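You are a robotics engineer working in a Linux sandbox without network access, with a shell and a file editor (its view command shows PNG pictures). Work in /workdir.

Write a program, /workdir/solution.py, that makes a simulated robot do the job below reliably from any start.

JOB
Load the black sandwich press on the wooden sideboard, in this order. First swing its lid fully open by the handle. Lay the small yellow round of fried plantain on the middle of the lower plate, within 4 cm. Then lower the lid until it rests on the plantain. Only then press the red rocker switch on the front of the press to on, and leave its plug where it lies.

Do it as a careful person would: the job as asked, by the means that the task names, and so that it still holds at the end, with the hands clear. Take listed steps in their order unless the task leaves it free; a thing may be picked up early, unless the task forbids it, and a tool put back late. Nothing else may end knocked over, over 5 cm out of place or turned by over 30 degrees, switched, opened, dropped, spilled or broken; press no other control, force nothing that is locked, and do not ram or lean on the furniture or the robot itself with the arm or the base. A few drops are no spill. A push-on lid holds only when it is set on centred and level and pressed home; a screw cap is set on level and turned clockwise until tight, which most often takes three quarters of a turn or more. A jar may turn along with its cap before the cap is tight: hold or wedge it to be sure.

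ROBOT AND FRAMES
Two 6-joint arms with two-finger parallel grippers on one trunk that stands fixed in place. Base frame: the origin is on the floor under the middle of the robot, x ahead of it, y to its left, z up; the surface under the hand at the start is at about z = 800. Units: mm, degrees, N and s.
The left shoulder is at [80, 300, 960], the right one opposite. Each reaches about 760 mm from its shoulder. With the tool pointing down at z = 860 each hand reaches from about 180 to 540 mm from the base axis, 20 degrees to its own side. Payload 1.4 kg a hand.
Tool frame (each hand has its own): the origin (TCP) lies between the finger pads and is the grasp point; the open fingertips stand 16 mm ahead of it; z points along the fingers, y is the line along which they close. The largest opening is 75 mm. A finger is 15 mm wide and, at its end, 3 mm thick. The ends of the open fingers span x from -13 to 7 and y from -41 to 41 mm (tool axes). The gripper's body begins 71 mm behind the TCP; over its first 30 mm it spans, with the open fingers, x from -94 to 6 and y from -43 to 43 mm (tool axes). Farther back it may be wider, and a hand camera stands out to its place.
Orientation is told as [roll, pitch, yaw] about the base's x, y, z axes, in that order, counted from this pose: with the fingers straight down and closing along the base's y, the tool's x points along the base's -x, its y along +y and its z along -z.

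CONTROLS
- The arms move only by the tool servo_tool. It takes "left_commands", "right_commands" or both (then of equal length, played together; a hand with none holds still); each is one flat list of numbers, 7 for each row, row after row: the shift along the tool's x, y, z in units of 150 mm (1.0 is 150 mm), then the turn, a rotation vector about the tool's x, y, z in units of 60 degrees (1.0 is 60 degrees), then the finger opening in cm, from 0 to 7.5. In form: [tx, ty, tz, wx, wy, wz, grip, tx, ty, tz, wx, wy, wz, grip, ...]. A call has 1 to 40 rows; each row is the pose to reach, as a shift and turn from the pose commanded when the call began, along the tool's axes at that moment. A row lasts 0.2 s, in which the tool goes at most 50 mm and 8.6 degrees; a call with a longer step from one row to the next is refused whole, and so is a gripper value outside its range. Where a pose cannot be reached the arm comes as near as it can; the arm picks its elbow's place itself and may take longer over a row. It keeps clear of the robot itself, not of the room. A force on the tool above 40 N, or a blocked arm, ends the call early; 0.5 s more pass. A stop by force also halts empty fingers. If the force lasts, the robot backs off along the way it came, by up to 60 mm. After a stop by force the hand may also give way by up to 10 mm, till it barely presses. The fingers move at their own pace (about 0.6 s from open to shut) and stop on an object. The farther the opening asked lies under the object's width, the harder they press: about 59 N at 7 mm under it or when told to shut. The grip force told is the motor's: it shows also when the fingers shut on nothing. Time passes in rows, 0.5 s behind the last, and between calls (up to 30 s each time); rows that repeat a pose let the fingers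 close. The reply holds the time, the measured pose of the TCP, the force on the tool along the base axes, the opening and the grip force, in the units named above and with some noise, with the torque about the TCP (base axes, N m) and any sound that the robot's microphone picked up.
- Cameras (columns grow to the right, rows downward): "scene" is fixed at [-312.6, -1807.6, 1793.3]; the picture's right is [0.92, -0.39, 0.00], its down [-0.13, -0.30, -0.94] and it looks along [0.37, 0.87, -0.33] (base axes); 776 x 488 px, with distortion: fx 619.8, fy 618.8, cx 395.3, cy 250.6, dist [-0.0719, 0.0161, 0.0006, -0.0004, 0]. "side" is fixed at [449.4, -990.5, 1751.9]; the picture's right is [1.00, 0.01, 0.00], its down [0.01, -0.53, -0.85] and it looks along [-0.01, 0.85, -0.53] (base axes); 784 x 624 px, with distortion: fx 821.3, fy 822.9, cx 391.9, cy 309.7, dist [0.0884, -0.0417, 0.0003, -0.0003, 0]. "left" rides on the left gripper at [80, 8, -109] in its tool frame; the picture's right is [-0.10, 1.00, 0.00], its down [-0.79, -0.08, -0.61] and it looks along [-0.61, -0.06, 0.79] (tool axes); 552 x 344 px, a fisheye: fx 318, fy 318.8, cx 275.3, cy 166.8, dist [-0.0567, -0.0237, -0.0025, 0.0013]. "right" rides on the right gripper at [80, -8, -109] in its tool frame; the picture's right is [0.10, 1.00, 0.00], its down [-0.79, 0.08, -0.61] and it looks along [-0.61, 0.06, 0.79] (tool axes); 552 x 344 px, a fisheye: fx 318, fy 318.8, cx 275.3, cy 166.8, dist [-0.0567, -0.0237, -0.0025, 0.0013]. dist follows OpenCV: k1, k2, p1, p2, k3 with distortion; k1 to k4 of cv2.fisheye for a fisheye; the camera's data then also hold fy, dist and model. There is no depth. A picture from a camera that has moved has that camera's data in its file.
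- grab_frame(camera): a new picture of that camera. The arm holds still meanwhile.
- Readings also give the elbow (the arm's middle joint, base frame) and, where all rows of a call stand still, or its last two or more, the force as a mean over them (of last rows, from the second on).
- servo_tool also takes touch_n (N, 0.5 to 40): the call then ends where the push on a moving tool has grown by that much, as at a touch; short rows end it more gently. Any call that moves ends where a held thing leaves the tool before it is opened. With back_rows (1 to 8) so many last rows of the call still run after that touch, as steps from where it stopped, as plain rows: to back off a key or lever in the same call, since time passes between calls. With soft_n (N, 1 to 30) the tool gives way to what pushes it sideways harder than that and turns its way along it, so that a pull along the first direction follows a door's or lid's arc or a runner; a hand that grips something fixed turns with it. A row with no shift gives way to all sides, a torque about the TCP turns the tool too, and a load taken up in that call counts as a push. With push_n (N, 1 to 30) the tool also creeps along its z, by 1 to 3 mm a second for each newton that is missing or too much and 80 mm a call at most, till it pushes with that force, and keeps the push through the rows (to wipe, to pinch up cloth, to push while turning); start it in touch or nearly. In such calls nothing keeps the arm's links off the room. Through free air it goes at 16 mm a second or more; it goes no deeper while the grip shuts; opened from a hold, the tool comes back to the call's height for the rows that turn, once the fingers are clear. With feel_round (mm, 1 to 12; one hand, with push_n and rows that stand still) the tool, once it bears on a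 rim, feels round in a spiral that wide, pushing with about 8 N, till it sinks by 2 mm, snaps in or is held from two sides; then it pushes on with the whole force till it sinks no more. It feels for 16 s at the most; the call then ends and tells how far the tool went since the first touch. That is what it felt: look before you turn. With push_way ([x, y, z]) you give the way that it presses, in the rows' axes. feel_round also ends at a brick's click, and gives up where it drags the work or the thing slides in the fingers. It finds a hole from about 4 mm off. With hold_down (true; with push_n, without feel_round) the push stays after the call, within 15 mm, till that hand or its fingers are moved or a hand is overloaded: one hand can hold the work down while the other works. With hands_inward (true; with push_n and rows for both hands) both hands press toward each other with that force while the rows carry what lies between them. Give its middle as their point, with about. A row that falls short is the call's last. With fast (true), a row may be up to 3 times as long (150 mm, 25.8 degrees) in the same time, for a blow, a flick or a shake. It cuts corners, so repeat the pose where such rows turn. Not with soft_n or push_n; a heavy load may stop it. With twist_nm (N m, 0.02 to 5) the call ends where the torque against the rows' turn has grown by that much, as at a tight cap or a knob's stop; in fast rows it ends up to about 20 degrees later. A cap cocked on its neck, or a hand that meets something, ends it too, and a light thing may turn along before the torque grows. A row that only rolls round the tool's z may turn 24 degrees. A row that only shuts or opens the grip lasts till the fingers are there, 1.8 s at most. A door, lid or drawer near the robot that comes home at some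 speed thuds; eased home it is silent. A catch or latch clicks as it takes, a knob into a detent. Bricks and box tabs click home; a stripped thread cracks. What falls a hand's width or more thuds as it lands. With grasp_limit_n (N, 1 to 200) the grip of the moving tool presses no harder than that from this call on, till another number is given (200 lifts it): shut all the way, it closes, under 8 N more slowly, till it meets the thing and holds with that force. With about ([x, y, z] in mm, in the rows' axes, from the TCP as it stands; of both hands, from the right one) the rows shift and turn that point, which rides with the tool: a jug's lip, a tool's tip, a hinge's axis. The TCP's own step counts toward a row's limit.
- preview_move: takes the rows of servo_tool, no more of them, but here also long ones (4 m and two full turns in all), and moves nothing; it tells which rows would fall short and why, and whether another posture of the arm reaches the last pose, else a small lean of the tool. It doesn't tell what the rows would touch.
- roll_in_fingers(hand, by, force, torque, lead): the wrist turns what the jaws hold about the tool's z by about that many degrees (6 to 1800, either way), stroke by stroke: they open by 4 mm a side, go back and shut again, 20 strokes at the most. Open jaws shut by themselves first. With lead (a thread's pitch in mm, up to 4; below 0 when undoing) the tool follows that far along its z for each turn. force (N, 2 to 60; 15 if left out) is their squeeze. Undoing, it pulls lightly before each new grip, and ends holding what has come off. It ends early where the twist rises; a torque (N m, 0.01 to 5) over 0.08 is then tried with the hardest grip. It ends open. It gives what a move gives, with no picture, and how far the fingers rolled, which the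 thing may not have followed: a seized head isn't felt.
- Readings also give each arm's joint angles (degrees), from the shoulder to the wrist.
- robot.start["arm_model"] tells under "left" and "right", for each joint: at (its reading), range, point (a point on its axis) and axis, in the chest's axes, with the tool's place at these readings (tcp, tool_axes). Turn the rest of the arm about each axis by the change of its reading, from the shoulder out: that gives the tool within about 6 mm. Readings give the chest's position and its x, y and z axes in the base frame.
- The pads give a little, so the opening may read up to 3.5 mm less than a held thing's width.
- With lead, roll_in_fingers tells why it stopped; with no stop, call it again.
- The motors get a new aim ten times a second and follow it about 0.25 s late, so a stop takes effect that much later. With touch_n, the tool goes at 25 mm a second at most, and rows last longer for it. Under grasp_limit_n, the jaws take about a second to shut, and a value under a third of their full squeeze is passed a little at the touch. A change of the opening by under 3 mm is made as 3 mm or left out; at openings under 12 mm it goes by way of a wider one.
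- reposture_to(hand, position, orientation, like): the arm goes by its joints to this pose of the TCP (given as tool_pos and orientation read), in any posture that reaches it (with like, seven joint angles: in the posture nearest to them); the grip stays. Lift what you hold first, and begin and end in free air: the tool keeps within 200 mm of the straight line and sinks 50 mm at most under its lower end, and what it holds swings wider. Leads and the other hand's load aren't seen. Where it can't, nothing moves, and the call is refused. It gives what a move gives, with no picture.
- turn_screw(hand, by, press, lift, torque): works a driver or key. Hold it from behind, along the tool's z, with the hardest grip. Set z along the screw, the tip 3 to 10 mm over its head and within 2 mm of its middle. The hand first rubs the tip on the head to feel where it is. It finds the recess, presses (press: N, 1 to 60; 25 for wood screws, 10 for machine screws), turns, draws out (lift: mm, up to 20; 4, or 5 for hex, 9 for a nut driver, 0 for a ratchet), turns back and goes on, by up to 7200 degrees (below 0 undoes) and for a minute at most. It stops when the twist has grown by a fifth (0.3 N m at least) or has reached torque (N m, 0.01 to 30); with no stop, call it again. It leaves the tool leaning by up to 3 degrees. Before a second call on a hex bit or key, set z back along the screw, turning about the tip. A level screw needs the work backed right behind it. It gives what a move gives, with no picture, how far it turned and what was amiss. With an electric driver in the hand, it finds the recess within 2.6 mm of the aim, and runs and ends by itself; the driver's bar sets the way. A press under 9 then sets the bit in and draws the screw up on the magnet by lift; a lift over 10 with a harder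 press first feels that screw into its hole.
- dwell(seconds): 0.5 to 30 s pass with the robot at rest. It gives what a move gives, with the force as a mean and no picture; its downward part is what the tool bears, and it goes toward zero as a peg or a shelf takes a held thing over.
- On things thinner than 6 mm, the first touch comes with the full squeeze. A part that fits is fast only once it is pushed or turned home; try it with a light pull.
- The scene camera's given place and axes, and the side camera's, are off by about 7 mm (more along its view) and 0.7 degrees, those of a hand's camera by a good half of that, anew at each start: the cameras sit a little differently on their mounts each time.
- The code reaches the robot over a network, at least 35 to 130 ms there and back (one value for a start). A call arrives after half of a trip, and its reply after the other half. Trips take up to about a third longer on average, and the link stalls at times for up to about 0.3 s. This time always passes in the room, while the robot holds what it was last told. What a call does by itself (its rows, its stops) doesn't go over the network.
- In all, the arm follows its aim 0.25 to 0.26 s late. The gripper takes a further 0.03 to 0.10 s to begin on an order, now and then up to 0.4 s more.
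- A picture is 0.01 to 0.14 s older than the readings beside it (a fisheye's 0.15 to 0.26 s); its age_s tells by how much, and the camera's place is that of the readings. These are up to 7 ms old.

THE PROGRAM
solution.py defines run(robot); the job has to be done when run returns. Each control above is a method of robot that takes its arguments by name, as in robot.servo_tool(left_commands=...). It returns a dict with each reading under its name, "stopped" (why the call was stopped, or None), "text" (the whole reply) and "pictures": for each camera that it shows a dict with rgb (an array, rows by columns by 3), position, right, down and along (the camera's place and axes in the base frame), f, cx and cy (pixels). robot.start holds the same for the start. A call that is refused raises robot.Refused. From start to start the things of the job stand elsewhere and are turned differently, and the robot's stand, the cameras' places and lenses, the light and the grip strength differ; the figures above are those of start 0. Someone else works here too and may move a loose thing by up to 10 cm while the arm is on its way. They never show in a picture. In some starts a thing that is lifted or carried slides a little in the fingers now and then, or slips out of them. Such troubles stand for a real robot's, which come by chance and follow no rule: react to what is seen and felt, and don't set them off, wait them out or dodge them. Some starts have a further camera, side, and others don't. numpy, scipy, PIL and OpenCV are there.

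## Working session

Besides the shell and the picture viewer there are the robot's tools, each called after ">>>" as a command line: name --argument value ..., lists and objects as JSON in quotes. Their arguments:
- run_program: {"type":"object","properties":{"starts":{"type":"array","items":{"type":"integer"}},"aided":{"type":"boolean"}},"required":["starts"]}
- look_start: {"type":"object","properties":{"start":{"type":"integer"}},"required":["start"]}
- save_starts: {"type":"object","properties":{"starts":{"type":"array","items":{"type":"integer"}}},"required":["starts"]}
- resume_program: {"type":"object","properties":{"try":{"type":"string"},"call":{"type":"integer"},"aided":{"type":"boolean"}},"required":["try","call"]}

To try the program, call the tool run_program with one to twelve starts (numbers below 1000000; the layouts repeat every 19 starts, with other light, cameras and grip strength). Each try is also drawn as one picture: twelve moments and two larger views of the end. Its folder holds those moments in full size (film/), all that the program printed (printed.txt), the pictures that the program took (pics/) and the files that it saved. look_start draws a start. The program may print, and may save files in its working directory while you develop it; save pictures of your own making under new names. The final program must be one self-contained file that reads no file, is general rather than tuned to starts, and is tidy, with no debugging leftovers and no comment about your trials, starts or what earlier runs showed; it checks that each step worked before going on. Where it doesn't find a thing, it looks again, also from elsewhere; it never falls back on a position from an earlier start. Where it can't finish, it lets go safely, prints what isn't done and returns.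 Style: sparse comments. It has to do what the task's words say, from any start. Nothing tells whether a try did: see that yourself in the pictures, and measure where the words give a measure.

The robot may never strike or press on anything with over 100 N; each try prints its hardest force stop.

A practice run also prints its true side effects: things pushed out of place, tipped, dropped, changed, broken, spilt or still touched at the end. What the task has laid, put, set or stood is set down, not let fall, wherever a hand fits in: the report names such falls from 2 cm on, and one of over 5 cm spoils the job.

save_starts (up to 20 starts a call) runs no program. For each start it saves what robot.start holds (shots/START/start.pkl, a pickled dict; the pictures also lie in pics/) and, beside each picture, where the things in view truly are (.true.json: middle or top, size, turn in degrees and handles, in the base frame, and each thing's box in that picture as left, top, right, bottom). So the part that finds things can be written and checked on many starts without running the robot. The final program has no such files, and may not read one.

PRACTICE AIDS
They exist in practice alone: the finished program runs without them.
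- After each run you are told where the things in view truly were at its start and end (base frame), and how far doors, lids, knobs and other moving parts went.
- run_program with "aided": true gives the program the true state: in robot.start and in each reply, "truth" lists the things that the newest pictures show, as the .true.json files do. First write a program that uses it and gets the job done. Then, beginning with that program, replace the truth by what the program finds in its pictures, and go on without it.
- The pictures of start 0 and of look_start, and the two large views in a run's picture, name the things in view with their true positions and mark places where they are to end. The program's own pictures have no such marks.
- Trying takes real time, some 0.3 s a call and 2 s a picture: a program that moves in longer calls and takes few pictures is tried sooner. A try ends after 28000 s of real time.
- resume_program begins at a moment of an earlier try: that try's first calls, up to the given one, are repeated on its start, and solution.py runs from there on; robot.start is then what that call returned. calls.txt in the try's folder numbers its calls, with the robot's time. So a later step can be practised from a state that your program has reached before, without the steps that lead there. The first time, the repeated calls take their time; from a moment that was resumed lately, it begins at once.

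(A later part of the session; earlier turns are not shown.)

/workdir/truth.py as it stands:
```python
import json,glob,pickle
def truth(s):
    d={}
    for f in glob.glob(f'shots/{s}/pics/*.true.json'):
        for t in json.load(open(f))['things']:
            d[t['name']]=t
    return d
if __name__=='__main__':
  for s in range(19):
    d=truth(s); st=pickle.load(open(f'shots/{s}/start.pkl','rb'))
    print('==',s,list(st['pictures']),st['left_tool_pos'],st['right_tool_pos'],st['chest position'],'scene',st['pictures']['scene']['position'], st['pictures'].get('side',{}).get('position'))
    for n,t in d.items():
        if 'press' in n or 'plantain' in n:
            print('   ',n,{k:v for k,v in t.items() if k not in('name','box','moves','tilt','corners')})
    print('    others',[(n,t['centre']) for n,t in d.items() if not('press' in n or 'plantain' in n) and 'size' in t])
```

```bash
cd /workdir && wc -l part1.py part2.py debug.py mock2.py && cat part1.py
```

```text
  626 part1.py
  405 part2.py
   45 debug.py
   52 mock2.py
 1128 total
"""Open the sandwich press, lay the plantain in, lower the lid and switch the press on.

The hand cameras fit a model of the press's outline. Each fit refines both the press's place
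and the arms' joint errors, so that all moves are planned in true coordinates (mm, degrees).
"""
import itertools
from collections import namedtuple

import cv2
import numpy as np
from scipy.linalg import block_diag
from scipy.ndimage import map_coordinates
from scipy.spatial.transform import Rotation

TABLE = 800.0
UP = np.array([0.0, 0.0, 1.0])
DOWN = np.diag([-1.0, 1.0, -1.0])

# Press frame: origin in the middle of the hinge, x along it, y to the back, z up.
HINGE_HEIGHT = 71.0
BASE_BLOCKS = [((-150, -249, -61.5), (150, -21, -27), 15), ((-137, -237, -30), (137, -32, -18), 1),
               ((-125, -224, -20), (125, -44, -13.5), 1), ((-88, -21, -57), (88, 13, -8), 2)]
LID_BLOCKS = [((-150, -248, 4.5), (150, -21.5, 46.5), 19), ((-136, -237.5, -5), (136, -31, 8), 1),
              ((-76, -23, 1), (76, 10, 22), 8)]
HANDLE_BEND = [(105, -240), (105, -281), (99, -295), (85, -301)]
HANDLE_HEIGHT, HANDLE_RADIUS = 14.4, 10.0
PLATE = np.array([0.0, -134.0, -13.0])
PLATE_HALF = np.array([137.0, 103.0])
ROCKER = np.array([110.0, -255.0, -43.5])
ROCKER_ON_SIDE = np.array([110.0, -257.0, -50.5])
LAMP = np.array([90.0, -250.0, -43.0])
LID_OPEN, LID_ON_FOOD = 100.0, 5.2
FOOD_RADIUS, FOOD_HALF_HEIGHT, FOOD_ROUNDING = 16.0, 11.0, 3.5

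# Tool frame; y counts outward from a finger's inner face.
FINGER_OUTLINE = np.array([(-56, 3, -39), (-39.7, 1.3, -24.4), (-6.9, -0.5, 12), (4.8, 0, 15.5),
                           (6.8, 1.9, 13.9), (8, 6.3, -14.9), (7.9, 22.2, -53.3), (6, 23.1, -63)])
PAD = np.array([-1.0, 0.0, 8.0])
TIP = np.array([2.0, 0.0, 15.5])
JOINT_STIFFNESS = np.array([80e3, 80e3, 80e3, 10e3, 10e3, 10e3])
JOINT_LAG = np.array([0.15, 0.5, 0.25, 0.25, 0.3, 0.25])
JOINT_ERROR = np.array([1.2, 2.2, 2.5, 2.8, 2.2, 2.8])
JOINT_PLAY = np.array([0.2, 0.3, 0.2, 0.35, 0.35, 0.35])


class Trouble(Exception):
    pass


def norm(v):
    return np.linalg.norm(v, axis=-1)


def unit(v):
    return v / (norm(v)[..., None] + 1e-9)


def expm(w):
    return Rotation.from_rotvec(w, degrees=True).as_matrix()


def logm(R):
    return Rotation.from_matrix(R).as_rotvec(degrees=True)


def rx(angle):
    return expm([angle, 0, 0])


def rz(angle):
    return expm([0, 0, angle])


def aim(heading, dip, roll=0):
    """Tool axes with the fingers pointing along a heading, dipped below the horizontal."""
    return rz(heading) @ expm([0, dip - 90, 0]) @ DOWN @ rz(roll)


def camera_axes(picture):
    return Rotation.from_matrix([picture["right"], picture["down"], picture["along"]]).as_matrix()


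class Arm:
    """One arm. Its methods take and give true poses: the readings plus the estimated bias."""

    def __init__(self, robot, side):
        self.robot, self.side, self.reply = robot, side, robot.start
        model = robot.start["arm_model"][side]
        used = [i for i, axis in enumerate(model["axis"]) if any(axis)]
        chest = np.array(robot.start["chest position"])
        self.zero = np.array(model["at"])[used]
        self.limits = np.array(model["range"])[used]
        self.points = np.array(model["point"])[used] + chest
        self.axes = unit(np.array(model["axis"])[used])
        self.tcp = np.array(model["tcp"]) + chest
        self.tool = Rotation.from_matrix(np.array(model["tool_axes"]).T).as_matrix()
        self.bias = np.zeros(6)
        self.grip = 75.0
        self.sent = self.read = self.solve(*self.read_pose(), self.zero)[0]
        p, R = self.read_pose()
        picture = robot.start["pictures"][side]
        self.eye, self.eye_axes = (picture["position"] - p) @ R, camera_axes(picture) @ R
        self.eye_shift, self.eye_info = np.zeros(3), np.zeros((3, 3))

    @property
    def opening(self):
        return float(self.reply[self.side + "_opening"])

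    def read_pose(self):
        turn = Rotation.from_euler("xyz", self.reply[self.side + "_orientation"], degrees=True)
        return np.array(self.reply[self.side + "_tool_pos"]), turn.as_matrix() @ DOWN

    def pose(self):
        return self.chain(self.read + self.bias)[:2]

    def chain(self, q):
        R, t, points, axes = np.eye(3), np.zeros(3), [], []
        for point, axis, turn in zip(self.points, self.axes, expm(self.axes * (q - self.zero)[:, None])):
            points.append(R @ point + t)
            axes.append(R @ axis)
            t, R = t + R @ (point - turn @ point), R @ turn
        return R @ self.tcp + t, R @ self.tool, np.array(points), np.array(axes)

    def solve(self, p, R, seed=None):
        """Joint angles for a pose, and their least distance from a limit (-1: out of reach)."""
        q = self.sent + self.bias if seed is None else seed
        for _ in range(40):
            at, turned, points, axes = self.chain(q)
            miss = np.r_[p - at, 3.5 * logm(R @ turned.T)]
            if norm(miss) < 0.02:
                return q, min((q - self.limits[:, 0]).min(), (self.limits[:, 1] - q).min())
            J = np.vstack([np.cross(axes, at - points).T, 200 * axes.T])
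            step = np.degrees(np.linalg.solve(J.T @ J + 25 * np.eye(6), J.T @ miss))
            q = np.clip(q + step * min(1, 20 / abs(step).max()), *self.limits.T)
        return q, -1

    def joints_for(self, poses):
        q, path = None, []
        for p, R in poses:
            q, room = self.solve(p, R, q)
            if room < 0:
                raise Trouble(f"the {self.side} hand cannot reach {np.round(p)}")
            path.append(q)
        return path

    def follow(self, path, grip=None, mm=30, hold=1, **options):
        """Go through true joint angles, at most mm a row, and rest for hold rows."""
        rows = [self.sent]
        for q in path:
            start, goal = rows[-1], q - self.bias
            if (goal < self.limits[:, 0] + 1).any() or (goal > self.limits[:, 1] - 1).any():
                raise Trouble(f"the {self.side} arm would come to a joint limit")
            for count in itertools.count(1):
                steps = np.linspace(start, goal, count + 1)
                poses = [self.chain(s)[:2] for s in steps]
                if all(norm(a[0] - b[0]) <= mm and norm(logm(a[1] @ b[1].T)) <= 6
                       for a, b in zip(poses, poses[1:])):
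                    break
            rows += list(steps[1:])
        rows = rows[1:] + [rows[-1]] * hold
        self.grip = self.grip if grip is None else grip
        for first in range(0, len(rows), 40):
            self.send(rows[first:first + 40], options)

    def send(self, rows, options):
        p0, R0 = self.chain(self.sent)[:2]
        flat = []
        for q in rows:
            p, R = self.chain(q)[:2]
            flat += [*((p - p0) @ R0 / 150), *(logm(R0.T @ R) / 60), self.grip / 10]
        self.reply = self.robot.servo_tool(**{self.side + "_commands": [float(v) for v in flat]}, **options)
        self.read = self.solve(*self.read_pose(), self.read)[0]
        self.sent = rows[-1]
        if self.reply["stopped"] or norm(self.read_pose()[0] - p) > 70:
            self.sent = self.read
            raise Trouble(f"the {self.side} hand was stopped: {self.reply['stopped'] or 'it fell short'}")

    def line(self, p, R=None, mm=20, **options):
        p0, R0 = self.chain(self.sent + self.bias)[:2]
        turn = np.zeros(3) if R is None else logm(R @ R0.T)
        count = int(max(norm(p - p0) / (0.9 * mm), norm(turn) / 5)) + 1
        shares = np.arange(1, count + 1) / count
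        self.follow(self.joints_for([(p0 + k * (p - p0), expm(k * turn) @ R0) for k in shares]), mm=mm, **options)

    def set_grip(self, grip, **options):
        self.follow([], grip=grip, **options)

    def settle(self, p, R, within=1.5, tries=4):
        """Creep onto a nearby pose, leading each joint by the lag that its friction causes."""
        goal = self.joints_for([(p, R)])[0]
        for _ in range(tries):
            if norm(self.pose()[0] - p) < within:
                break
            miss, lag = goal - self.bias - self.read, self.sent - self.read
            way = np.sign(miss)
            lead = np.where(abs(miss) < 0.08, lag, way * np.maximum(way * lag, JOINT_LAG))
            self.follow([goal + np.clip(lead, -3 * JOINT_LAG, 3 * JOINT_LAG)], mm=6)

    def hull(self, q, opening):
        """Centres and radii of balls that stand for the gripper, its camera and the forearm."""
        balls = [(x, side * (opening / 2 + y), z, -8 if z >= 0 else 0) for side in (-1, 1) for x, y, z in
                 [(-7, 0, 15), (6, 0, 15), (-7, 3, 15), (6, 3, 15), (7, 5, 0), (-22, 4, 0), (8, 7, -15),
                  (-36, 6, -15), (8, 15, -35), (-60, 10, -35), (8, 23, -53), (-94, 12, -50), (6, 24, -68)]]
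        balls += [(x, y, z, 0) for x in range(-94, 7, 25) for y in (-45, 0, 45) for z in (-71, -101)]
        balls += [(-44, 0, z, 30) for z in range(-100, -201, -20)]
        balls += [(x, self.eye[1], -120, 7) for x in range(-10, 80, 20)] + [(90, self.eye[1], -120, 19)]
        balls = np.array(balls, float)
        p, R, points, axes = self.chain(q)
        motor = points[4] + (40 if self.side == "left" else -40) * axes[4]
        links = np.vstack([motor, np.linspace(points[2], points[3], 5)])
        return np.vstack([p + balls[:, :3] @ R.T, links]), np.r_[balls[:, 3], [34] * len(links)]


class Shape:
    """The press in its own frame at one lid angle, as rounded blocks and rods."""

    CORNERS = np.array(list(itertools.product((-1.0, 1.0), repeat=3)))
    EDGES = [(i, j) for i in range(8) for j in range(i) if i ^ j in (1, 2, 4)]

    def __init__(self, lid):
        self.blocks, edges = [], []
        for blocks, on_lid in ((BASE_BLOCKS, 0), (LID_BLOCKS, 1)):
            R = rx(-lid * on_lid)
            for low, high, radius in blocks:
                middle, half = R @ np.add(low, high) / 2, np.subtract(high, low) / 2 - radius
                self.blocks.append((R, middle, half, radius))
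                corners = middle + (self.CORNERS * half) @ R.T
                edges += [(corners[i], corners[j], radius, on_lid) for i, j in self.EDGES]
        bends = HANDLE_BEND + [(-x, y) for x, y in HANDLE_BEND[::-1]]
        bends = [rx(-lid) @ (x, y, HANDLE_HEIGHT) for x, y in bends]
        edges += [(a, b, HANDLE_RADIUS, 1) for a, b in zip(bends, bends[1:])]
        self.start, end, self.radius, self.on_lid = map(np.array, zip(*edges))
        self.along = end - self.start

    def distance(self, points):
        to = points[:, None] - self.start
        share = np.clip((to * self.along).sum(2) / norm(self.along) ** 2, 0, 1)
        least = (norm(to - share[..., None] * self.along) - self.radius).min(1)
        for R, middle, half, radius in self.blocks:
            out = abs((points - middle) @ R) - half
            least = np.minimum(least, norm(np.maximum(out, 0)) + np.minimum(out.max(1), 0) - radius)
        return least

    def hit(self, eye, rays):
        a, t = self.start - eye, self.along
        ra, rt, at, tt = rays @ a.T, rays @ t.T, (a * t).sum(1), (t * t).sum(1)
        share = np.clip((ra * rt - at) / (tt - rt ** 2 + 1e-6), 0, 1)
        depth = ra + share * rt
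        gap = (a * a).sum(1) + 2 * share * at + share ** 2 * tt - depth ** 2
        hit = ((gap < self.radius ** 2) & (depth > 0)).any(1)
        for R, middle, half, _ in self.blocks:
            sides = (np.array([-half, half]) - (eye - middle) @ R)[:, None] / (rays @ R + 1e-12)
            leave = sides.max(0).min(1)
            hit |= (sides.min(0).max(1) < leave) & (leave > 0)
        return hit

    def outline(self, eye):
        """Points of the silhouette seen from eye, their normals, and which belong to the lid."""
        counts = (norm(self.along) / 5).astype(int) + 1
        edge = np.repeat(np.arange(len(counts)), counts)
        share = np.concatenate([(np.arange(n) + 0.5) / n for n in counts])
        centre, tangent = self.start[edge] + share[:, None] * self.along[edge], unit(self.along)[edge]
        thick = np.flatnonzero(self.radius > 9)
        ends, first = np.unique(np.vstack([self.start[thick], (self.start + self.along)[thick]]).round(2),
                                axis=0, return_index=True)
        across = unit(np.cross(eye - ends, UP))
        for angle in np.arange(8) * np.pi / 8:
            spun = across * np.cos(angle) + np.cross(unit(eye - ends), across) * np.sin(angle)
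            centre, tangent = np.vstack([centre, ends]), np.vstack([tangent, spun])
            edge = np.r_[edge, np.tile(thick, 2)[first]]
        to_eye = eye - centre
        to_eye -= (to_eye * tangent).sum(1)[:, None] * tangent
        lean = np.minimum(self.radius[edge] / (norm(to_eye) + 1e-9), 1)[:, None]
        aside = np.cross(tangent, unit(to_eye)) * np.sqrt(1 - lean ** 2)
        normals = np.vstack([unit(to_eye) * lean + aside, unit(to_eye) * lean - aside])
        edge = np.tile(edge, 2)
        points = np.tile(centre, (2, 1)) + self.radius[edge, None] * normals
        for gap in (0.0006, 0.012):
            free = ~self.hit(eye, unit(unit(points - eye) + gap * normals))
            points, normals, edge = points[free], normals[free], edge[free]
        return points, normals, self.on_lid[edge]


def sample(image, pixels, order=1):
    return map_coordinates(image, [pixels[..., 1], pixels[..., 0]], order=order, mode="nearest")


def robust_step(J, offsets, weights, reach, info, prior):
    """The change that best explains the offsets, outliers aside, and what they tell about it."""
    step = np.zeros(J.shape[1])
    for scale in (reach, reach / 2, reach / 2.5):
        trust = weights / (1 + ((offsets - J @ step) / scale) ** 2) ** 2
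        gained = (J.T * trust) @ J
        step = np.linalg.solve(gained + info, (J.T * trust) @ offsets + info @ prior)
    return step, gained


class View:
    """A picture from a hand camera, balanced on the dark grey of the gripper."""

    def __init__(self, arm, empty=True):
        self.arm = arm
        self.lens = arm.robot.grab_frame(camera=arm.side)["pictures"][arm.side]
        R = camera_axes(self.lens).T @ arm.eye_axes
        self.q = arm.solve(self.lens["position"] - R @ arm.eye, R, arm.read)[0]
        rgb = cv2.GaussianBlur(self.lens["rgb"].astype(np.float32), (0, 0), 0.7)
        own = rgb[self.gripper_mask(0) > 0]
        low, high = np.percentile(own.sum(1), [15, 55])
        grey = np.median(own[(own.sum(1) >= low) & (own.sum(1) <= high)], 0) + 1
        red, green, blue = (rgb / grey).transpose(2, 0, 1)
        self.bright = rgb.mean(2)
        self.backdrop = 2 * red - blue  # low on press and gripper, high on wood and walls
        self.smooth = cv2.GaussianBlur(np.log(np.clip(self.backdrop, 1.0, 2.8)), (0, 0), 2.5)
        self.tint = (green - blue) * (red > green)
        self.yellow = self.tint / (green + blue + 0.4)
        self.red = (red - green) / (red + green + 0.4)
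< truncated lines 323-359 >
...oints).astype(np.int32)), 1)
        return cv2.dilate(mask, cv2.getStructuringElement(cv2.MORPH_ELLIPSE, (2 * margin + 1,) * 2))

    def shows(self, pixels, mask):
        inside = ((pixels > 3) & (pixels < np.array(mask.shape[::-1]) - 4)).all(-1)
        return inside & (sample(mask, pixels, 0) == 0)

    def contrast(self, pixels, outward):
        return sample(self.smooth, pixels + 4 * outward, 0) - sample(self.smooth, pixels - 4 * outward, 0)

    def edges(self, pixels, outward, reach):
        """How far outward the nearest dark-to-backdrop step lies from each pixel, and how clear it is."""
        offsets = np.arange(-reach - 2, reach + 2.01, 0.5)
        profile = sample(self.backdrop, pixels[:, None] + offsets[:, None] * outward[:, None])
        mean = np.lib.stride_tricks.sliding_window_view(profile, 4, axis=1).mean(2)
        rise, offsets = mean[:, 5:] - mean[:, :-5], offsets[4:-4]
        clear = rise / (abs(mean[:, 5:] + mean[:, :-5]) / 2 + 0.7)
        best = np.argmax(np.minimum(clear, 0.6) * np.exp(-0.6 * (offsets / reach) ** 2) + 0.02 * rise, 1)
        row = np.arange(len(best))
        for _ in range(5):
            best = np.clip(best, 1, len(offsets) - 2)
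            near = rise[row[:, None], best[:, None] + [-1, 0, 1]]
            found = offsets[best] + 0.25 * np.clip((near[:, 0] - near[:, 2]) / (near @ [1, -2, 1] - 1e-9), -1, 1)
            best = best + near.argmax(1) - 1
        return found, np.clip((clear[row, best] - 0.08) / 0.2, 0, 1)

    def sight_fingers(self):
        """Refine where the camera sits on the gripper from the fingers' outline."""
        arm, points, ahead = self.arm, [], []
        for k, count in enumerate((2, 14, 5, 2, 12, 16, 3)):
            if k >= 3 or arm.opening > 50:
                a, b = FINGER_OUTLINE[k:k + 2] + [0, arm.opening / 2, 0]
                points += [a + (b - a) * (i + 0.5) / count for i in range(count)]
                ahead += [unit(b - a)] * count
        side = np.repeat([1, -1], len(points))[:, None]
        points, ahead = (np.vstack([v, np.multiply(v, [1, -1, 1])]) for v in (points, ahead))
        run = unit(self.tool_pixels(points + ahead) - self.tool_pixels(points))
        outward = run[:, ::-1] * [1, -1] * side
        if not arm.eye_info.any():
            shifts = np.array(list(itertools.product(np.arange(-10, 10.1, 1.25), repeat=3)))
            score = self.contrast(self.tool_pixels(points - shifts[:, None]), outward).sum(1)
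            arm.eye_shift = shifts[np.argmax(score - norm(shifts) ** 2 / 60)]
        before, info = arm.eye_shift, 0.5 * arm.eye_info + np.eye(3) / 25
        for reach in (6, 4, 3, 3):
            pixels = self.tool_pixels(points)
            offsets, clear = self.edges(pixels, outward, reach)
            J = ((self.tool_pixels(points - 0.1 * np.eye(3)[:, None]) - pixels) * outward).sum(2).T / 0.1
            step, gained = robust_step(J, offsets, clear / 4, reach, info, before - arm.eye_shift)
            arm.eye_shift = arm.eye_shift + step
        arm.eye_info = 0.5 * arm.eye_info + gained

    def blobs(self, strength, level):
        """The pixels of each patch of a colour, largest first."""
        mask = cv2.morphologyEx((strength > level).astype(np.uint8), cv2.MORPH_OPEN, np.ones((3, 3)))
        count, labels, stats, _ = cv2.connectedComponentsWithStats(mask)
        order = 1 + np.argsort(-stats[1:, cv2.CC_STAT_AREA])
        return [np.argwhere(labels == i)[:, ::-1] for i in order[:8]]

    def yellow_patches(self):
        """Yellow blobs cut at half their own strength, which leaves out their reflections."""
        patches = []
        for blob in self.blobs(self.yellow, 0.21):
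            inside = np.zeros(self.yellow.shape, np.uint8)
            inside[blob[:, 1], blob[:, 0]] = 1
            near = cv2.dilate(inside, np.ones((5, 5))) > 0
            around = (cv2.dilate(inside, np.ones((13, 13))) > 0) & ~near
            level = (np.median(self.yellow[inside > 0]) + np.median(self.yellow[around])) / 2
            lit = self.tint > 0.45 * np.percentile(self.tint[inside > 0], 70)
            patches += self.blobs(self.yellow * near * lit, level)[:1]
        return patches

    def held_food(self):
        """The middle of the plantain between the fingers in the tool frame, or None."""
        eye = self.arm.eye + self.arm.eye_shift
        for patch in self.yellow_patches()[:1]:
            centre = eye + unit(self.rays(patch).mean(0)) @ self.arm.eye_axes * norm(PAD - eye)
            if len(patch) > 1200 and norm(centre - PAD) < 25:
                return centre
        return None

    def red_spots(self):
        return [blob.mean(0) for blob in self.blobs(self.red * (self.bright > 15), 0.33)
                if self.shows(blob, self.gripper).all()]


Fit = namedtuple("Fit", "state info share length")
Food = namedtuple("Food", "centre axis on_plate whole misfit")


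class Press:
    """Joint estimate of the press's pose and both arms' biases.

    A fit's state holds x, y, z and yaw of the press, the left and the right arm's bias,
    the looking arm's play in this picture and the lid's angle.
    """

    def __init__(self, arms):
        self.arms, self.lid = arms, 0.0
        self.rng = np.random.default_rng(0)
        priors = []
        for arm in arms:
            p, _, points, axes = arm.chain(arm.read)
            J = np.radians(np.cross(axes, p - points)).T
            priors.append(np.linalg.inv(np.diag(JOINT_ERROR ** -2) + J.T @ J / 8 ** 2))
        self.mean = np.r_[0, 0, TABLE + HINGE_HEIGHT, np.zeros(13)]
        self.cov = block_diag(np.diag([0, 0, 2.0 ** 2, 0]), *priors)

    @property
    def axes(self):
        return rz(self.mean[3])

    @property
    def table(self):
        return self.mean[2] - HINGE_HEIGHT

    def place(self, point):
        return self.mean[:3] + self.axes @ point

    def local(self, points):
        return (points - self.mean[:3]) @ self.axes

    def doubt(self, mm, degrees):
        self.cov[[0, 1, 3], [0, 1, 3]] += np.square([mm, mm, degrees])

    def bias_of(self, arm, state):
        first = 4 + 6 * self.arms.index(arm)
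        return state[..., first:first + 6] + state[..., 16:22]

    def project(self, view, state, changes, points, on_lid):
        """Pixels of points of the press for each of several small changes of a state."""
        bias = self.bias_of(view.arm, state)
        eye, axes = view.camera(bias)
        joints, joint_axes = view.arm.chain(view.q + bias)[2:]
        turns = self.bias_of(view.arm, changes)
        eyes = eye + np.radians(turns) @ np.cross(joint_axes, eye - joints)
        cameras = expm(turns @ joint_axes) @ axes.T
        moved = points + np.radians(changes[:, 22, None, None]) * on_lid[:, None] * np.cross(points, [1, 0, 0])
        yaws = expm(-(state[3] + changes[:, 3:4]) * UP)
        return view.pixels((moved @ yaws + (state[:3] + changes[:, :3] - eyes)[:, None]) @ cameras)

    def outline(self, view, state):
        eye = (view.camera(self.bias_of(view.arm, state))[0] - state[:3]) @ rz(state[3])
        points, normals, on_lid = Shape(state[22]).outline(eye)
        run = unit(np.cross(normals, points - eye))
        pixels, ahead, beside = (self.project(view, state, np.zeros((1, 23)), points + 0.1 * d, on_lid)[0]
                                 for d in (0, run, normals))
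        outward = unit(ahead - pixels)[:, ::-1] * [1, -1]
        outward *= np.sign(((beside - pixels) * outward).sum(1))[:, None]
        weight = 1 / np.exp(-(norm(pixels[:, None] - pixels) / 3) ** 2).sum(1)
        return points, on_lid, pixels, outward, weight

    def candidates(self, view, prior, cov, count):
        """The best few of many states drawn from the prior, judged by the contrast along their outline."""
        points, on_lid, pixels, outward, weight = self.outline(view, prior)
        some = np.searchsorted(np.cumsum(weight), np.linspace(0.01, 0.99, 110) * weight.sum())
        draws = self.rng.standard_normal((count, 23))
        changes = 1.2 * draws @ np.linalg.cholesky(cov).T
        pixels = self.project(view, prior, changes, points[some], on_lid[some])
        score = (view.contrast(pixels, outward[some]) * view.shows(pixels, view.hidden)).mean(1)
        return [(score[i], prior + changes[i], prior) for i in np.argsort(-score)[:4]]

    def refine(self, view, state, prior, info):
        spots, probes = view.red_spots(), np.vstack([np.zeros(23), 0.02 * np.eye(23)])
        for reach in (14, 10, 7, 5, 4, 3, 3):
            points, on_lid, pixels, outward, weight = self.outline(view, state)
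            seen = view.shows(pixels, view.hidden)
            if seen.sum() < 20:
                return Fit(state, info, 0, 0)
            points, on_lid, pixels, outward, weight = (v[seen] for v in (points, on_lid, pixels, outward, weight))
            offsets, clear = view.edges(pixels, outward, reach)
            length = weight[(abs(offsets) < 1.7) & (clear > 0.3)].sum()
            moved = self.project(view, state, probes, np.vstack([points, ROCKER]), np.r_[on_lid, 0])
            slopes = (moved[1:] - moved[0]) / 0.02
            J, trust = (slopes[:, :-1] * outward).sum(2).T, 0.25 * weight * clear
            for spot in spots:
                if norm(spot - moved[0, -1]) < 3 * reach:
                    J, offsets = np.vstack([J, slopes[:, -1].T]), np.r_[offsets, spot - moved[0, -1]]
                    trust = np.r_[trust, 1, 1]
            step, gained = robust_step(J, offsets, trust, reach, info, prior - state)
            state = state + step
        return Fit(state, info + gained, length / weight.sum(), length)

    def fit(self, view, means, cov, lids, count=3000):
        """Match the outline, starting around each mean and lid angle; keep the result if it is good."""
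        cov = block_diag(cov, np.diag(np.r_[JOINT_PLAY, lids[1]] ** 2))
        info = np.linalg.inv(cov)
        priors = [np.r_[mean, np.zeros(6), lid] for mean in means for lid in lids[0]]
        starts = sorted((c for prior in priors for c in self.candidates(view, prior, cov, count)),
                        key=lambda c: -c[0])
        starts = [(prior, prior) for prior in priors[:1]] + [c[1:] for c in starts[:3 + len(priors) // 2]]
        best, merit = None, 0
        for state, prior in starts:
            fit = self.refine(view, state, prior, info)
            surprise = (fit.state - prior) @ info @ (fit.state - prior)
            worth = fit.length * fit.share - surprise / 2
            if fit.share > 0.58 and fit.length > 35 and surprise < 45 and worth > merit:
                best, merit = fit, worth
        if best:
            self.mean, self.cov = best.state[:16], np.linalg.inv(best.info)[:16, :16]
            self.lid = best.state[22]
            view.arm.bias = self.bias_of(view.arm, best.state)
        return best

    def track(self, view, lids=None):
        """Refine the estimate from a picture, and the lid's angle too if guesses for it are given."""
        wider = self.cov + np.diag(np.r_[25.0, 25, 0, 5, np.zeros(12)] ** 2)
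        lids = ([self.lid], 0.3) if lids is None else (lids, 2.5)
        return any(self.fit(view, [self.mean], cov, lids) for cov in (self.cov, wider))

    def agrees(self, view):
        """Whether a picture too poor to measure in shows the press about where it is thought to be."""
        prior = np.r_[self.mean, np.zeros(6), self.lid]
        info = np.linalg.inv(block_diag(self.cov, np.diag(np.r_[JOINT_PLAY, 0.3] ** 2)))
        return self.refine(view, prior, prior, info).share > 0.25

    def find(self, view, lids):
        """Search afresh, around each red spot that could be the rocker."""
        eye, axes = view.camera()
        cov = self.cov.copy()
        cov[[0, 1, 3], :] = cov[:, [0, 1, 3]] = 0
        cov[[0, 1, 3], [0, 1, 3]] = np.square([35, 35, 7])
        for spot in view.red_spots()[:3]:
            ray = view.rays(spot) @ axes
            if ray[2] < -0.1:
                rocker = eye + ray * (self.mean[2] + ROCKER[2] - eye[2]) / ray[2]
                yaws = np.degrees(np.arctan2(ray[1], ray[0])) - 90 + np.arange(-60, 61, 12)
                means = [np.r_[rocker - rz(yaw) @ ROCKER, yaw, self.mean[4:]] for yaw in yaws]
                if self.fit(view, means, cov, (lids, 2.5)):
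                    return True
        return False

    def clearance(self, arm, joints, opening):
        """The least gap from the arm to press and sideboard; the fingertips may come nearer."""
        shape, least = Shape(self.lid), np.inf
        for q in joints:
            points, radii = arm.hull(q, opening)
            gaps = np.minimum(shape.distance(self.local(points)), points[:, 2] - self.table)
            least = min(least, (gaps - radii).min())
        return least

    def food_in(self, view):
        """The yellow patch most like the plantain, placed by the planes that touch its outline."""
        eye, axes = view.camera()
        found = []
        for patch in view.yellow_patches():
            rays = view.rays(patch) @ axes
            middle = unit(rays.mean(0))
            across = unit(np.cross(middle, UP))
            angles = np.arange(24)[:, None] * np.pi / 12
            ways = np.cos(angles) * across + np.sin(angles) * np.cross(middle, across)
            spread = (rays / (rays @ middle)[:, None]) @ ways.T
            planes = unit(ways - (spread.max(0) + 0.35 / view.lens["f"])[:, None] * middle)
            free = view.shows(patch[spread.argmax(0)], view.gripper)
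            if free.sum() < 6 or middle[2] > -0.05:
                continue
            plate = self.place(PLATE)[2]
            over_plate = self.local(eye + middle * (plate + FOOD_HALF_HEIGHT - eye[2]) / middle[2]) - PLATE
            on_plate = bool((abs(over_plate[:2]) < PLATE_HALF).all())
            for axis in [UP] + [rz(angle)[0] for angle in range(0, 180, 10)]:
                tilt = abs(planes @ axis)
                extent = (FOOD_ROUNDING + (FOOD_HALF_HEIGHT - FOOD_ROUNDING) * tilt
                          + (FOOD_RADIUS - FOOD_ROUNDING) * np.sqrt(1 - tilt ** 2))
                height = (plate if on_plate else self.table) + (FOOD_HALF_HEIGHT if axis[2] else FOOD_RADIUS)
                expected = eye + middle * (height - eye[2]) / middle[2]
                loose = 0.015 * norm(expected - eye) / -middle[2]
                scale = view.lens["f"] / norm(expected - eye)
                offsets = scale * (planes @ (eye - expected) - extent)
                step = robust_step(scale * planes, offsets, 0.3 * free, 5, np.eye(3) / loose ** 2, np.zeros(3))[0]
                rest = abs(offsets - scale * planes @ step)[free]
                misfit = np.minimum(rest, 4).mean() / (0.6 + 0.25 * scale) + (norm(step) / loose / 4) ** 2
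                misfit += (0 if axis[2] else 0.25) + 0.5 * (1 - free.mean())
                if misfit < 2:
                    found.append(Food(expected + step, axis, on_plate, free.all(), misfit))
        return min(found, key=lambda food: food.misfit, default=None)
```

```bash
cd /workdir && cat part2.py
```

```text
class Job:
    """The left hand works the lid; the right hand lays the plantain in and presses the switch."""

    def __init__(self, robot):
        self.left, self.right = Arm(robot, "left"), Arm(robot, "right")
        self.press = Press([self.left, self.right])
        self.found = False
        self.food = None
        self.at_handle = False
        self.to_do = ["open the lid", "lay the plantain on the plate", "lower the lid", "switch the press on"]

    def run(self):
        for arm in (self.right, self.left):
            p = arm.pose()[0]
            arm.line(np.array([p[0] - 15, p[1], max(p[2], TABLE + 200)]), aim(0, 80))
        self.find_press([0.0])
        for _ in range(3):
            self.retry(self.open_lid, 3)
            self.retry(self.load, 6)
            self.retry(self.lower_lid, 3)
            if self.press.lid > LID_ON_FOOD / 2:
                break
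        else:
            raise Trouble("the lid does not rest on the plantain")
        self.retry(self.switch_on, 5)
        self.stand_back()

    def retry(self, step, attempts):
        """Repeat a step until it passes its own check, letting go after each failure."""
        for attempt in range(attempts):
            try:
                return step(attempt)
            except Trouble as trouble:
                if attempt == attempts - 1:
                    raise
                print(f"{step.__name__}: {trouble}; trying again")
                self.let_go()

    def done(self, count):
        self.steps_done = count

    # Moving about and looking

    def travel(self, arm, p, R, **options):
        """Go to a pose by the joints, over the top if the direct way passes near the press."""
        start, goal = arm.sent + arm.bias, arm.joints_for([(p, R)])[0]
        if not self.found:
            return arm.follow([goal], **options)
        p0, R0 = arm.chain(start)[:2]
        need = min(25, self.press.clearance(arm, [start, goal], arm.grip)) - 4
        for lift in (None, 0, 50, 110):
            stops = [start, goal]
            if lift is not None:
                top = max(p0[2], p[2]) + lift
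                stops[1:1] = arm.joints_for([(np.r_[p0[:2], top], R0), (np.r_[p[:2], top], R)])
            way = np.vstack([np.linspace(a, b, 12) for a, b in zip(stops, stops[1:])])
            if self.press.clearance(arm, way, arm.grip) > need:
                return arm.follow(stops[1:], **options)
        raise Trouble(f"no free way for the {arm.side} hand")

    def go(self, arm, point, heading, dip, **options):
        """Travel to a pose given in the press's frame."""
        self.travel(arm, self.press.place(point), self.press.axes @ aim(heading, dip), **options)

    def bearing(self, point):
        dx, dy = (point - self.right.points[0])[:2]
        return np.degrees(np.arctan2(dy, dx))

    def find_press(self, lids):
        for p, heading, dip in (((400, -320, 1030), 58, 54), ((340, -300, 1060), 45, 58),
                                ((430, -330, 1060), 80, 56), ((340, -280, 1060), 15, 62)):
            self.travel(self.right, np.array(p, float), aim(heading, dip), grip=75, hold=2)
            view = View(self.right)
            if self.found and self.press.track(view, lids) or self.press.find(view, lids):
                self.found = True
                self.food = self.press.food_in(view)
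                return
        raise Trouble("the sandwich press was not found")

    def stand_back(self):
        self.go(self.right, (20, -480, 125), 80, 54, hold=2)

    def choose(self, poses, opening, gap=11):
        """The first right-hand pose that is well in reach and clear of the press, else the clearest."""
        rated = []
        for p, R in poses:
            q, room = self.right.solve(p, R, np.array([self.bearing(p), 40, 80, 20, 80, 0]))
            if room > 5 and q[2] > 22:
                rated.append((self.press.clearance(self.right, [q], opening), p, R))
                if rated[-1][0] >= gap:
                    break
        clearance, p, R = max(rated, key=lambda r: r[0], default=(0, None, None))
        if clearance < 5:
            raise Trouble("no room for the right hand")
        return p, R

    # The lid

    def handle_pose(self, lid, back=0.0, up=0.0):
        """The left hand astride the bar, leaning so that its wrist can follow the whole swing."""
        lean, frame = rx(38), self.press.axes @ rx(-lid)
        R = lean @ aim(0, 28)
        p = np.array([-35, HANDLE_BEND[-1][1], HANDLE_HEIGHT]) + (up - 8) * lean[:, 2] - back * R[:, 2]
        return self.press.mean[:3] + frame @ p, frame @ R

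    def hand_angle(self):
        now, shut = self.press.local(self.left.pose()[0]), self.press.local(self.handle_pose(0)[0])
        return np.degrees(np.arctan2(now[2], -now[1]) - np.arctan2(shut[2], -shut[1]))

    def swing_lid(self, start, end, pace=2.0, hold=0):
        angles = np.linspace(start, end, int(abs(end - start) / pace) + 2)
        self.left.follow(self.left.joints_for([self.handle_pose(a) for a in angles]), hold=hold)

    def reach_handle(self):
        left, press = self.left, self.press
        seen = 0
        for point, R in (((-215, -110, 205), aim(-12, 60)), ((-150, -260, 140), aim(-2, 70)),
                         ((-125, -375, 120), rx(36) @ aim(0, 62))):
            if press.lid < 15:
                self.travel(left, press.place(point), press.axes @ R, grip=75, hold=2)
                seen += press.track(View(left))
        if seen < 2 and press.lid < 15:
            raise Trouble("the left hand does not see the press")
        self.travel(left, *self.handle_pose(press.lid, 70, 60), grip=58)
        self.at_handle = True
        left.line(*self.handle_pose(press.lid, 60), hold=2)
        if press.lid < 15 and not press.agrees(View(left)):
            raise Trouble("the handle is not where it was")
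        left.line(*self.handle_pose(press.lid, 10), mm=8)
        left.settle(*self.handle_pose(press.lid), within=2.5, tries=3)

    def grip_handle(self):
        if not self.at_handle:
            self.reach_handle()
        self.left.set_grip(0, grasp_limit_n=30)
        if not self.holds_handle():
            raise Trouble("the fingers missed the handle")

    def holds_handle(self):
        return self.at_handle and self.left.grip == 0 and abs(self.left.opening - 2 * HANDLE_RADIUS) < 8

    def ease_down(self, start):
        """Lower the lid and stop a little under its rest, where the soft arm no longer carries it."""
        if start > 13:
            self.swing_lid(start, 12)
        self.swing_lid(min(start, 12), LID_ON_FOOD - 1.2, pace=0.6, hold=3)
        self.press.doubt(2, 0.7)

    def leave_handle(self):
        for grip in (30, 42, 58):
            self.left.set_grip(max(grip, self.left.grip), hold=2)
        angle = self.hand_angle()
        self.left.line(*self.handle_pose(angle, 70, 15), mm=12, hold=0)
        self.left.line(*self.handle_pose(angle, 70, 70), hold=0)
        self.at_handle = False
        self.go(self.left, (-215, -110, 205), -12, 60)

    def open_lid(self, attempt):
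        if attempt:
            self.find_press([0.0, LID_OPEN, 8.0, 30.0, 55.0, 80.0])
        if self.press.lid < LID_OPEN - 3.5:
            self.grip_handle()
            self.swing_lid(self.press.lid, LID_OPEN + 1.5 + attempt, hold=3)
            self.left.set_grip(40, hold=3)
            self.press.doubt(2, 0.7)
            self.find_press([LID_OPEN, 0.0])
            self.look_at_plate([self.press.lid])
        if self.press.lid < LID_OPEN - 3.5:
            raise Trouble(f"the lid stands at {self.press.lid:.0f} degrees")
        self.done(1)

    def lower_lid(self, attempt):
        self.stand_back()
        if attempt:
            self.find_press([LID_ON_FOOD, LID_OPEN, 0.0, 15.0, 30.0, 55.0, 80.0])
        if self.press.lid > LID_ON_FOOD + 2.5:
            self.grip_handle()
            self.ease_down(self.press.lid)
            self.press.lid = LID_ON_FOOD
            self.leave_handle()
            self.stand_back()
            if not self.press.track(View(self.right), [LID_ON_FOOD, 0.0, 12.0]):
                raise Trouble("the lid's angle cannot be seen")
        if self.press.lid > LID_ON_FOOD + 2.5:
            raise Trouble(f"the lid stands at {self.press.lid:.0f} degrees")
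        self.done(3)

    # The plantain

    def look_at_plate(self, lids=None):
        if self.press.lid < 80:
            return None
        self.go(self.right, (-70, -300, 100), self.bearing(self.press.place(PLATE)) - self.press.mean[3], 60,
                grip=75, hold=2)
        view = View(self.right)
        self.press.track(view, lids)
        return self.press.food_in(view)

    def look_for_food(self, point, distance):
        """Look at a point with the part of the picture that the fingers leave free."""
        heading, arm = self.bearing(point), self.right
        for dip in (72, 62, 54):
            R = aim(heading, dip)
            p = point - distance * aim(heading, dip - 19)[:, 2] - R @ arm.eye
            q, room = arm.solve(p, R)
            if room > 5 and self.press.clearance(arm, [q], 75) > 25:
                self.travel(arm, p, R, grip=75, hold=2)
                return self.press.food_in(View(arm))
        return None

    def find_food(self):
        """A close sighting of the plantain: where it was last seen, else anywhere in reach."""
        spots = [np.array([x, y, TABLE]) for y in (-230, -20) for x in (460, 350, 590)]
        glimpses = itertools.chain([self.food], (self.look_for_food(spot, 330) for spot in spots),
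                                   (self.look_at_plate() for _ in range(1)))
        for food in glimpses:
            for _ in range(3):
                food = food and self.look_for_food(food.centre, 210)
                if food and food.whole:
                    return food
        raise Trouble("the plantain was not found")

    def grasp_poses(self, food):
        """Upright, it is taken at the dip at which it is laid down; on its side, steeply, to turn it flat."""
        heading = self.bearing(food.centre)
        if food.axis[2]:
            dips = (45, 40, 35) if food.on_plate else (48, 55, 62, 70)
            turns = [aim(heading + turn, dip) for dip in dips for turn in (0, -15, 15, -30, 30, -50, 50, -75, 75)]
        else:
            along = (np.degrees(np.arctan2(food.axis[1], food.axis[0])) - heading + 90) % 180 - 90
            turns = [aim(heading + turn, dip) for dip in (105, 97, 90, 70, 50)
                     for turn in (along, along - np.copysign(180, along))]
        return [(food.centre + (5 if food.axis[2] else 0) * UP - R @ PAD, R) for R in turns]

    def pick(self, food):
        """Take the plantain, looking again on the way in; gives its axis in the tool frame."""
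        arm = self.right
        for _ in range(4):
            p, R = self.choose(self.grasp_poses(food), 62)
            self.travel(arm, p + 25 * UP - 35 * R[:, 2], R, grip=62, hold=2)
            before, food = food, self.press.food_in(View(arm))
            if food is None:
                raise Trouble("the plantain is no longer there")
            if food.whole and norm(food.centre - before.centre) < 15:
                break
        else:
            raise Trouble("the plantain does not stay in one place")
        p += food.centre - before.centre
        arm.line(p + 9 * UP - 5 * R[:, 2], R, mm=8)
        arm.settle(p, R, within=2, tries=3)
        again = self.press.food_in(View(arm))
        if again is None or norm(again.centre - food.centre) > 14:
            raise Trouble("the plantain is not between the fingers")
        arm.settle(p + (again.centre - food.centre) * [0.6, 0.6, 0.5], R, within=2.5, tries=2)
        arm.set_grip(0, grasp_limit_n=4)
        if not self.holds_food():
            raise Trouble("the fingers missed the plantain")
        arm.line(p + 30 * UP, R, mm=8)
        return food.axis @ R

    def holds_food(self):
        return self.right.grip == 0 and 17 < self.right.opening < 38

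    def held_centre(self, view):
        centre = view.held_food()
        if centre is None or not self.holds_food():
            raise Trouble("the plantain slipped out")
        return centre

    def lay_down(self, axis, spot):
        """Carry the held plantain low over sideboard and plate, and set it down at a spot."""
        arm, press = self.right, self.press
        held, heading = self.held_centre(View(arm, empty=False)), self.bearing(press.place(spot))

        def pose(R, spot):
            upright = abs((R @ axis)[2])
            height = FOOD_HALF_HEIGHT * upright + (FOOD_RADIUS - FOOD_ROUNDING) * np.sqrt(1 - min(upright, 1) ** 2)
            return press.place(spot) + height * UP - R @ held, R

        turns = sorted((aim(heading + turn, dip) for dip in range(34, 106, 2) for turn in (0, 12, -12)),
                       key=lambda R: -round(abs((R @ axis)[2]), 4))
        p, R = self.choose([pose(R, spot) for R in turns], 50)
        here, turned = arm.pose()
        top = press.place(PLATE)[2] + 48
        gate = press.place([-20, BASE_BLOCKS[0][0][1] - 65, 0])
        if press.local(here)[1] < press.local(gate)[1]:
            here = np.r_[gate[:2], here[2]]
            dip = np.degrees(np.arctan2(-turned[2, 2], -turned[2, 0]))
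            arm.line(here, aim(self.bearing(gate), min(dip, 60)), mm=15, hold=0)
        arm.line(np.r_[here[:2], top], mm=12, hold=0)
        arm.line(np.r_[p[:2], top], R, mm=15, hold=2)
        view = View(arm, empty=False)
        held = self.held_centre(view)
        press.fit(view, [press.mean], press.cov, ([press.lid], 0.3))
        p, R = pose(R, spot)
        arm.line(p + 9 * UP, R, mm=6)
        arm.settle(p - UP, R, tries=3)
        self.release_food()

    def release_food(self):
        self.right.set_grip(42, hold=2)
        self.right.set_grip(56, hold=1)
        p, R = self.right.pose()
        self.right.line(p + 55 * UP - 25 * R[:, 2], R, mm=10, hold=0)

    def in_place(self, food, within):
        return bool(food and food.on_plate and food.axis[2]
                    and norm((self.press.local(food.centre) - PLATE)[:2]) < within)

    def load(self, attempt):
        food = self.find_food()
        if not self.in_place(food, 28):
            self.food = food
            self.lay_down(self.pick(food), PLATE)
            self.food = self.look_at_plate()
            if not self.in_place(self.food, 28):
                raise Trouble("the plantain does not lie flat on the middle of the plate")
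        self.done(2)

    # The switch

    def switch_on(self, attempt):
        arm, press = self.right, self.press
        target = ROCKER_ON_SIDE + [0, 0, (0, -1.5, 1.5, 0, -1)[attempt]]
        _, R = self.choose([(press.place(target) - R @ TIP, R) for R in
                            (press.axes @ aim(90 - turn, dip, 90) for turn in (5, 10, 16, 22, 30) for dip in (25, 28, 22))], 0)

        def before_rocker(distance, up=0.0):
            return press.place(target + [0, -distance, up]) - R @ TIP, R

        self.travel(arm, *before_rocker(110, 45), grip=0, grasp_limit_n=200)
        try:
            for distance, up in ((70, 10), (26, 3)):
                arm.line(*before_rocker(distance, up), mm=10, hold=2)
                view = View(arm)
                if not press.track(view):
                    raise Trouble("the switch cannot be seen")
            clicked = self.lamp_lit(view) or self.push(before_rocker, (10, 12, 15, 19, 24)[attempt])
            arm.line(*before_rocker(30, 3), mm=8, hold=2)
            if not (self.lamp_lit(View(arm)) or clicked):
                raise Trouble("the switch did not go over")
            self.done(4)
        finally:
            arm.line(*before_rocker(110, 45), mm=15, hold=0)

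    def push(self, before_rocker, most):
        """Feel up to the rocker, then build up force through the soft joints until it clicks."""
        arm, press = self.right, self.press
        for distance, tries in ((13, 2), (6, 3), (2, 1), (-1, 1)):
            arm.settle(*before_rocker(distance), within=1.2, tries=tries)
        touch = arm.sent + arm.bias
        p, R, points, axes = arm.chain(arm.read + arm.bias)
        per_newton = np.degrees(np.cross(axes, p + R @ TIP - points) @ press.axes @ rx(-8)[:, 1] / JOINT_STIFFNESS)
        press.doubt(2, 0.7)
        clicked = False
        for force in np.arange(1.5, most + 0.1, 1.5):
            clicked = "click" in str(arm.reply.get("heard"))
            now, turned = arm.pose()
            slid = (now + turned @ TIP - p - R @ TIP) @ press.axes
            if clicked or (abs(slid) > [9, 14, 7]).any():
                break
            arm.follow([touch + force * per_newton], mm=4)
        clicked = clicked or "click" in str(arm.reply.get("heard"))
        arm.follow([touch], mm=10, hold=0)
        return clicked

    def lamp_lit(self, view):
        eye, axes = view.camera()
        column, row = view.pixels(axes @ (self.press.place(LAMP) - eye)).astype(int)
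        patch = view.lens["rgb"][max(row - 14, 0):max(row + 14, 0), max(column - 14, 0):max(column + 14, 0)]
        return (patch[..., 0] > 200).sum() > 25

    # Letting go

    def let_go(self):
        """Put down whatever a hand holds and draw the hands back from it."""
        right = self.right
        if self.holds_food():
            p, R = right.pose()
            over_plate = (abs(self.press.local(p) - PLATE)[:2] < PLATE_HALF + 15).all()
            surface = self.press.place(PLATE)[2] if over_plate else self.press.table
            right.line(np.r_[p[:2], surface + 24], R, mm=6, hold=2)
        if self.found and right.pose()[0][2] < self.press.table + 120 and self.steps_done == 1:
            self.release_food()
        if self.holds_handle() and self.hand_angle() < 90:
            self.ease_down(self.hand_angle())
        if self.at_handle and self.steps_done != 1:
            self.leave_handle()


def run(robot):
    job = Job(robot)
    job.steps_done = 0
    try:
        job.run()
    except (Trouble, robot.Refused) as trouble:
        print(f"Stopped: {trouble}. Not done: {', '.join(job.to_do[job.steps_done:]) or 'standing back'}.")
        try:
            job.let_go()
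        except (Trouble, robot.Refused) as trouble:
            print(f"Could not draw back: {trouble}.")
    else:
        print("The press is loaded, shut on the plantain and switched on.")
```

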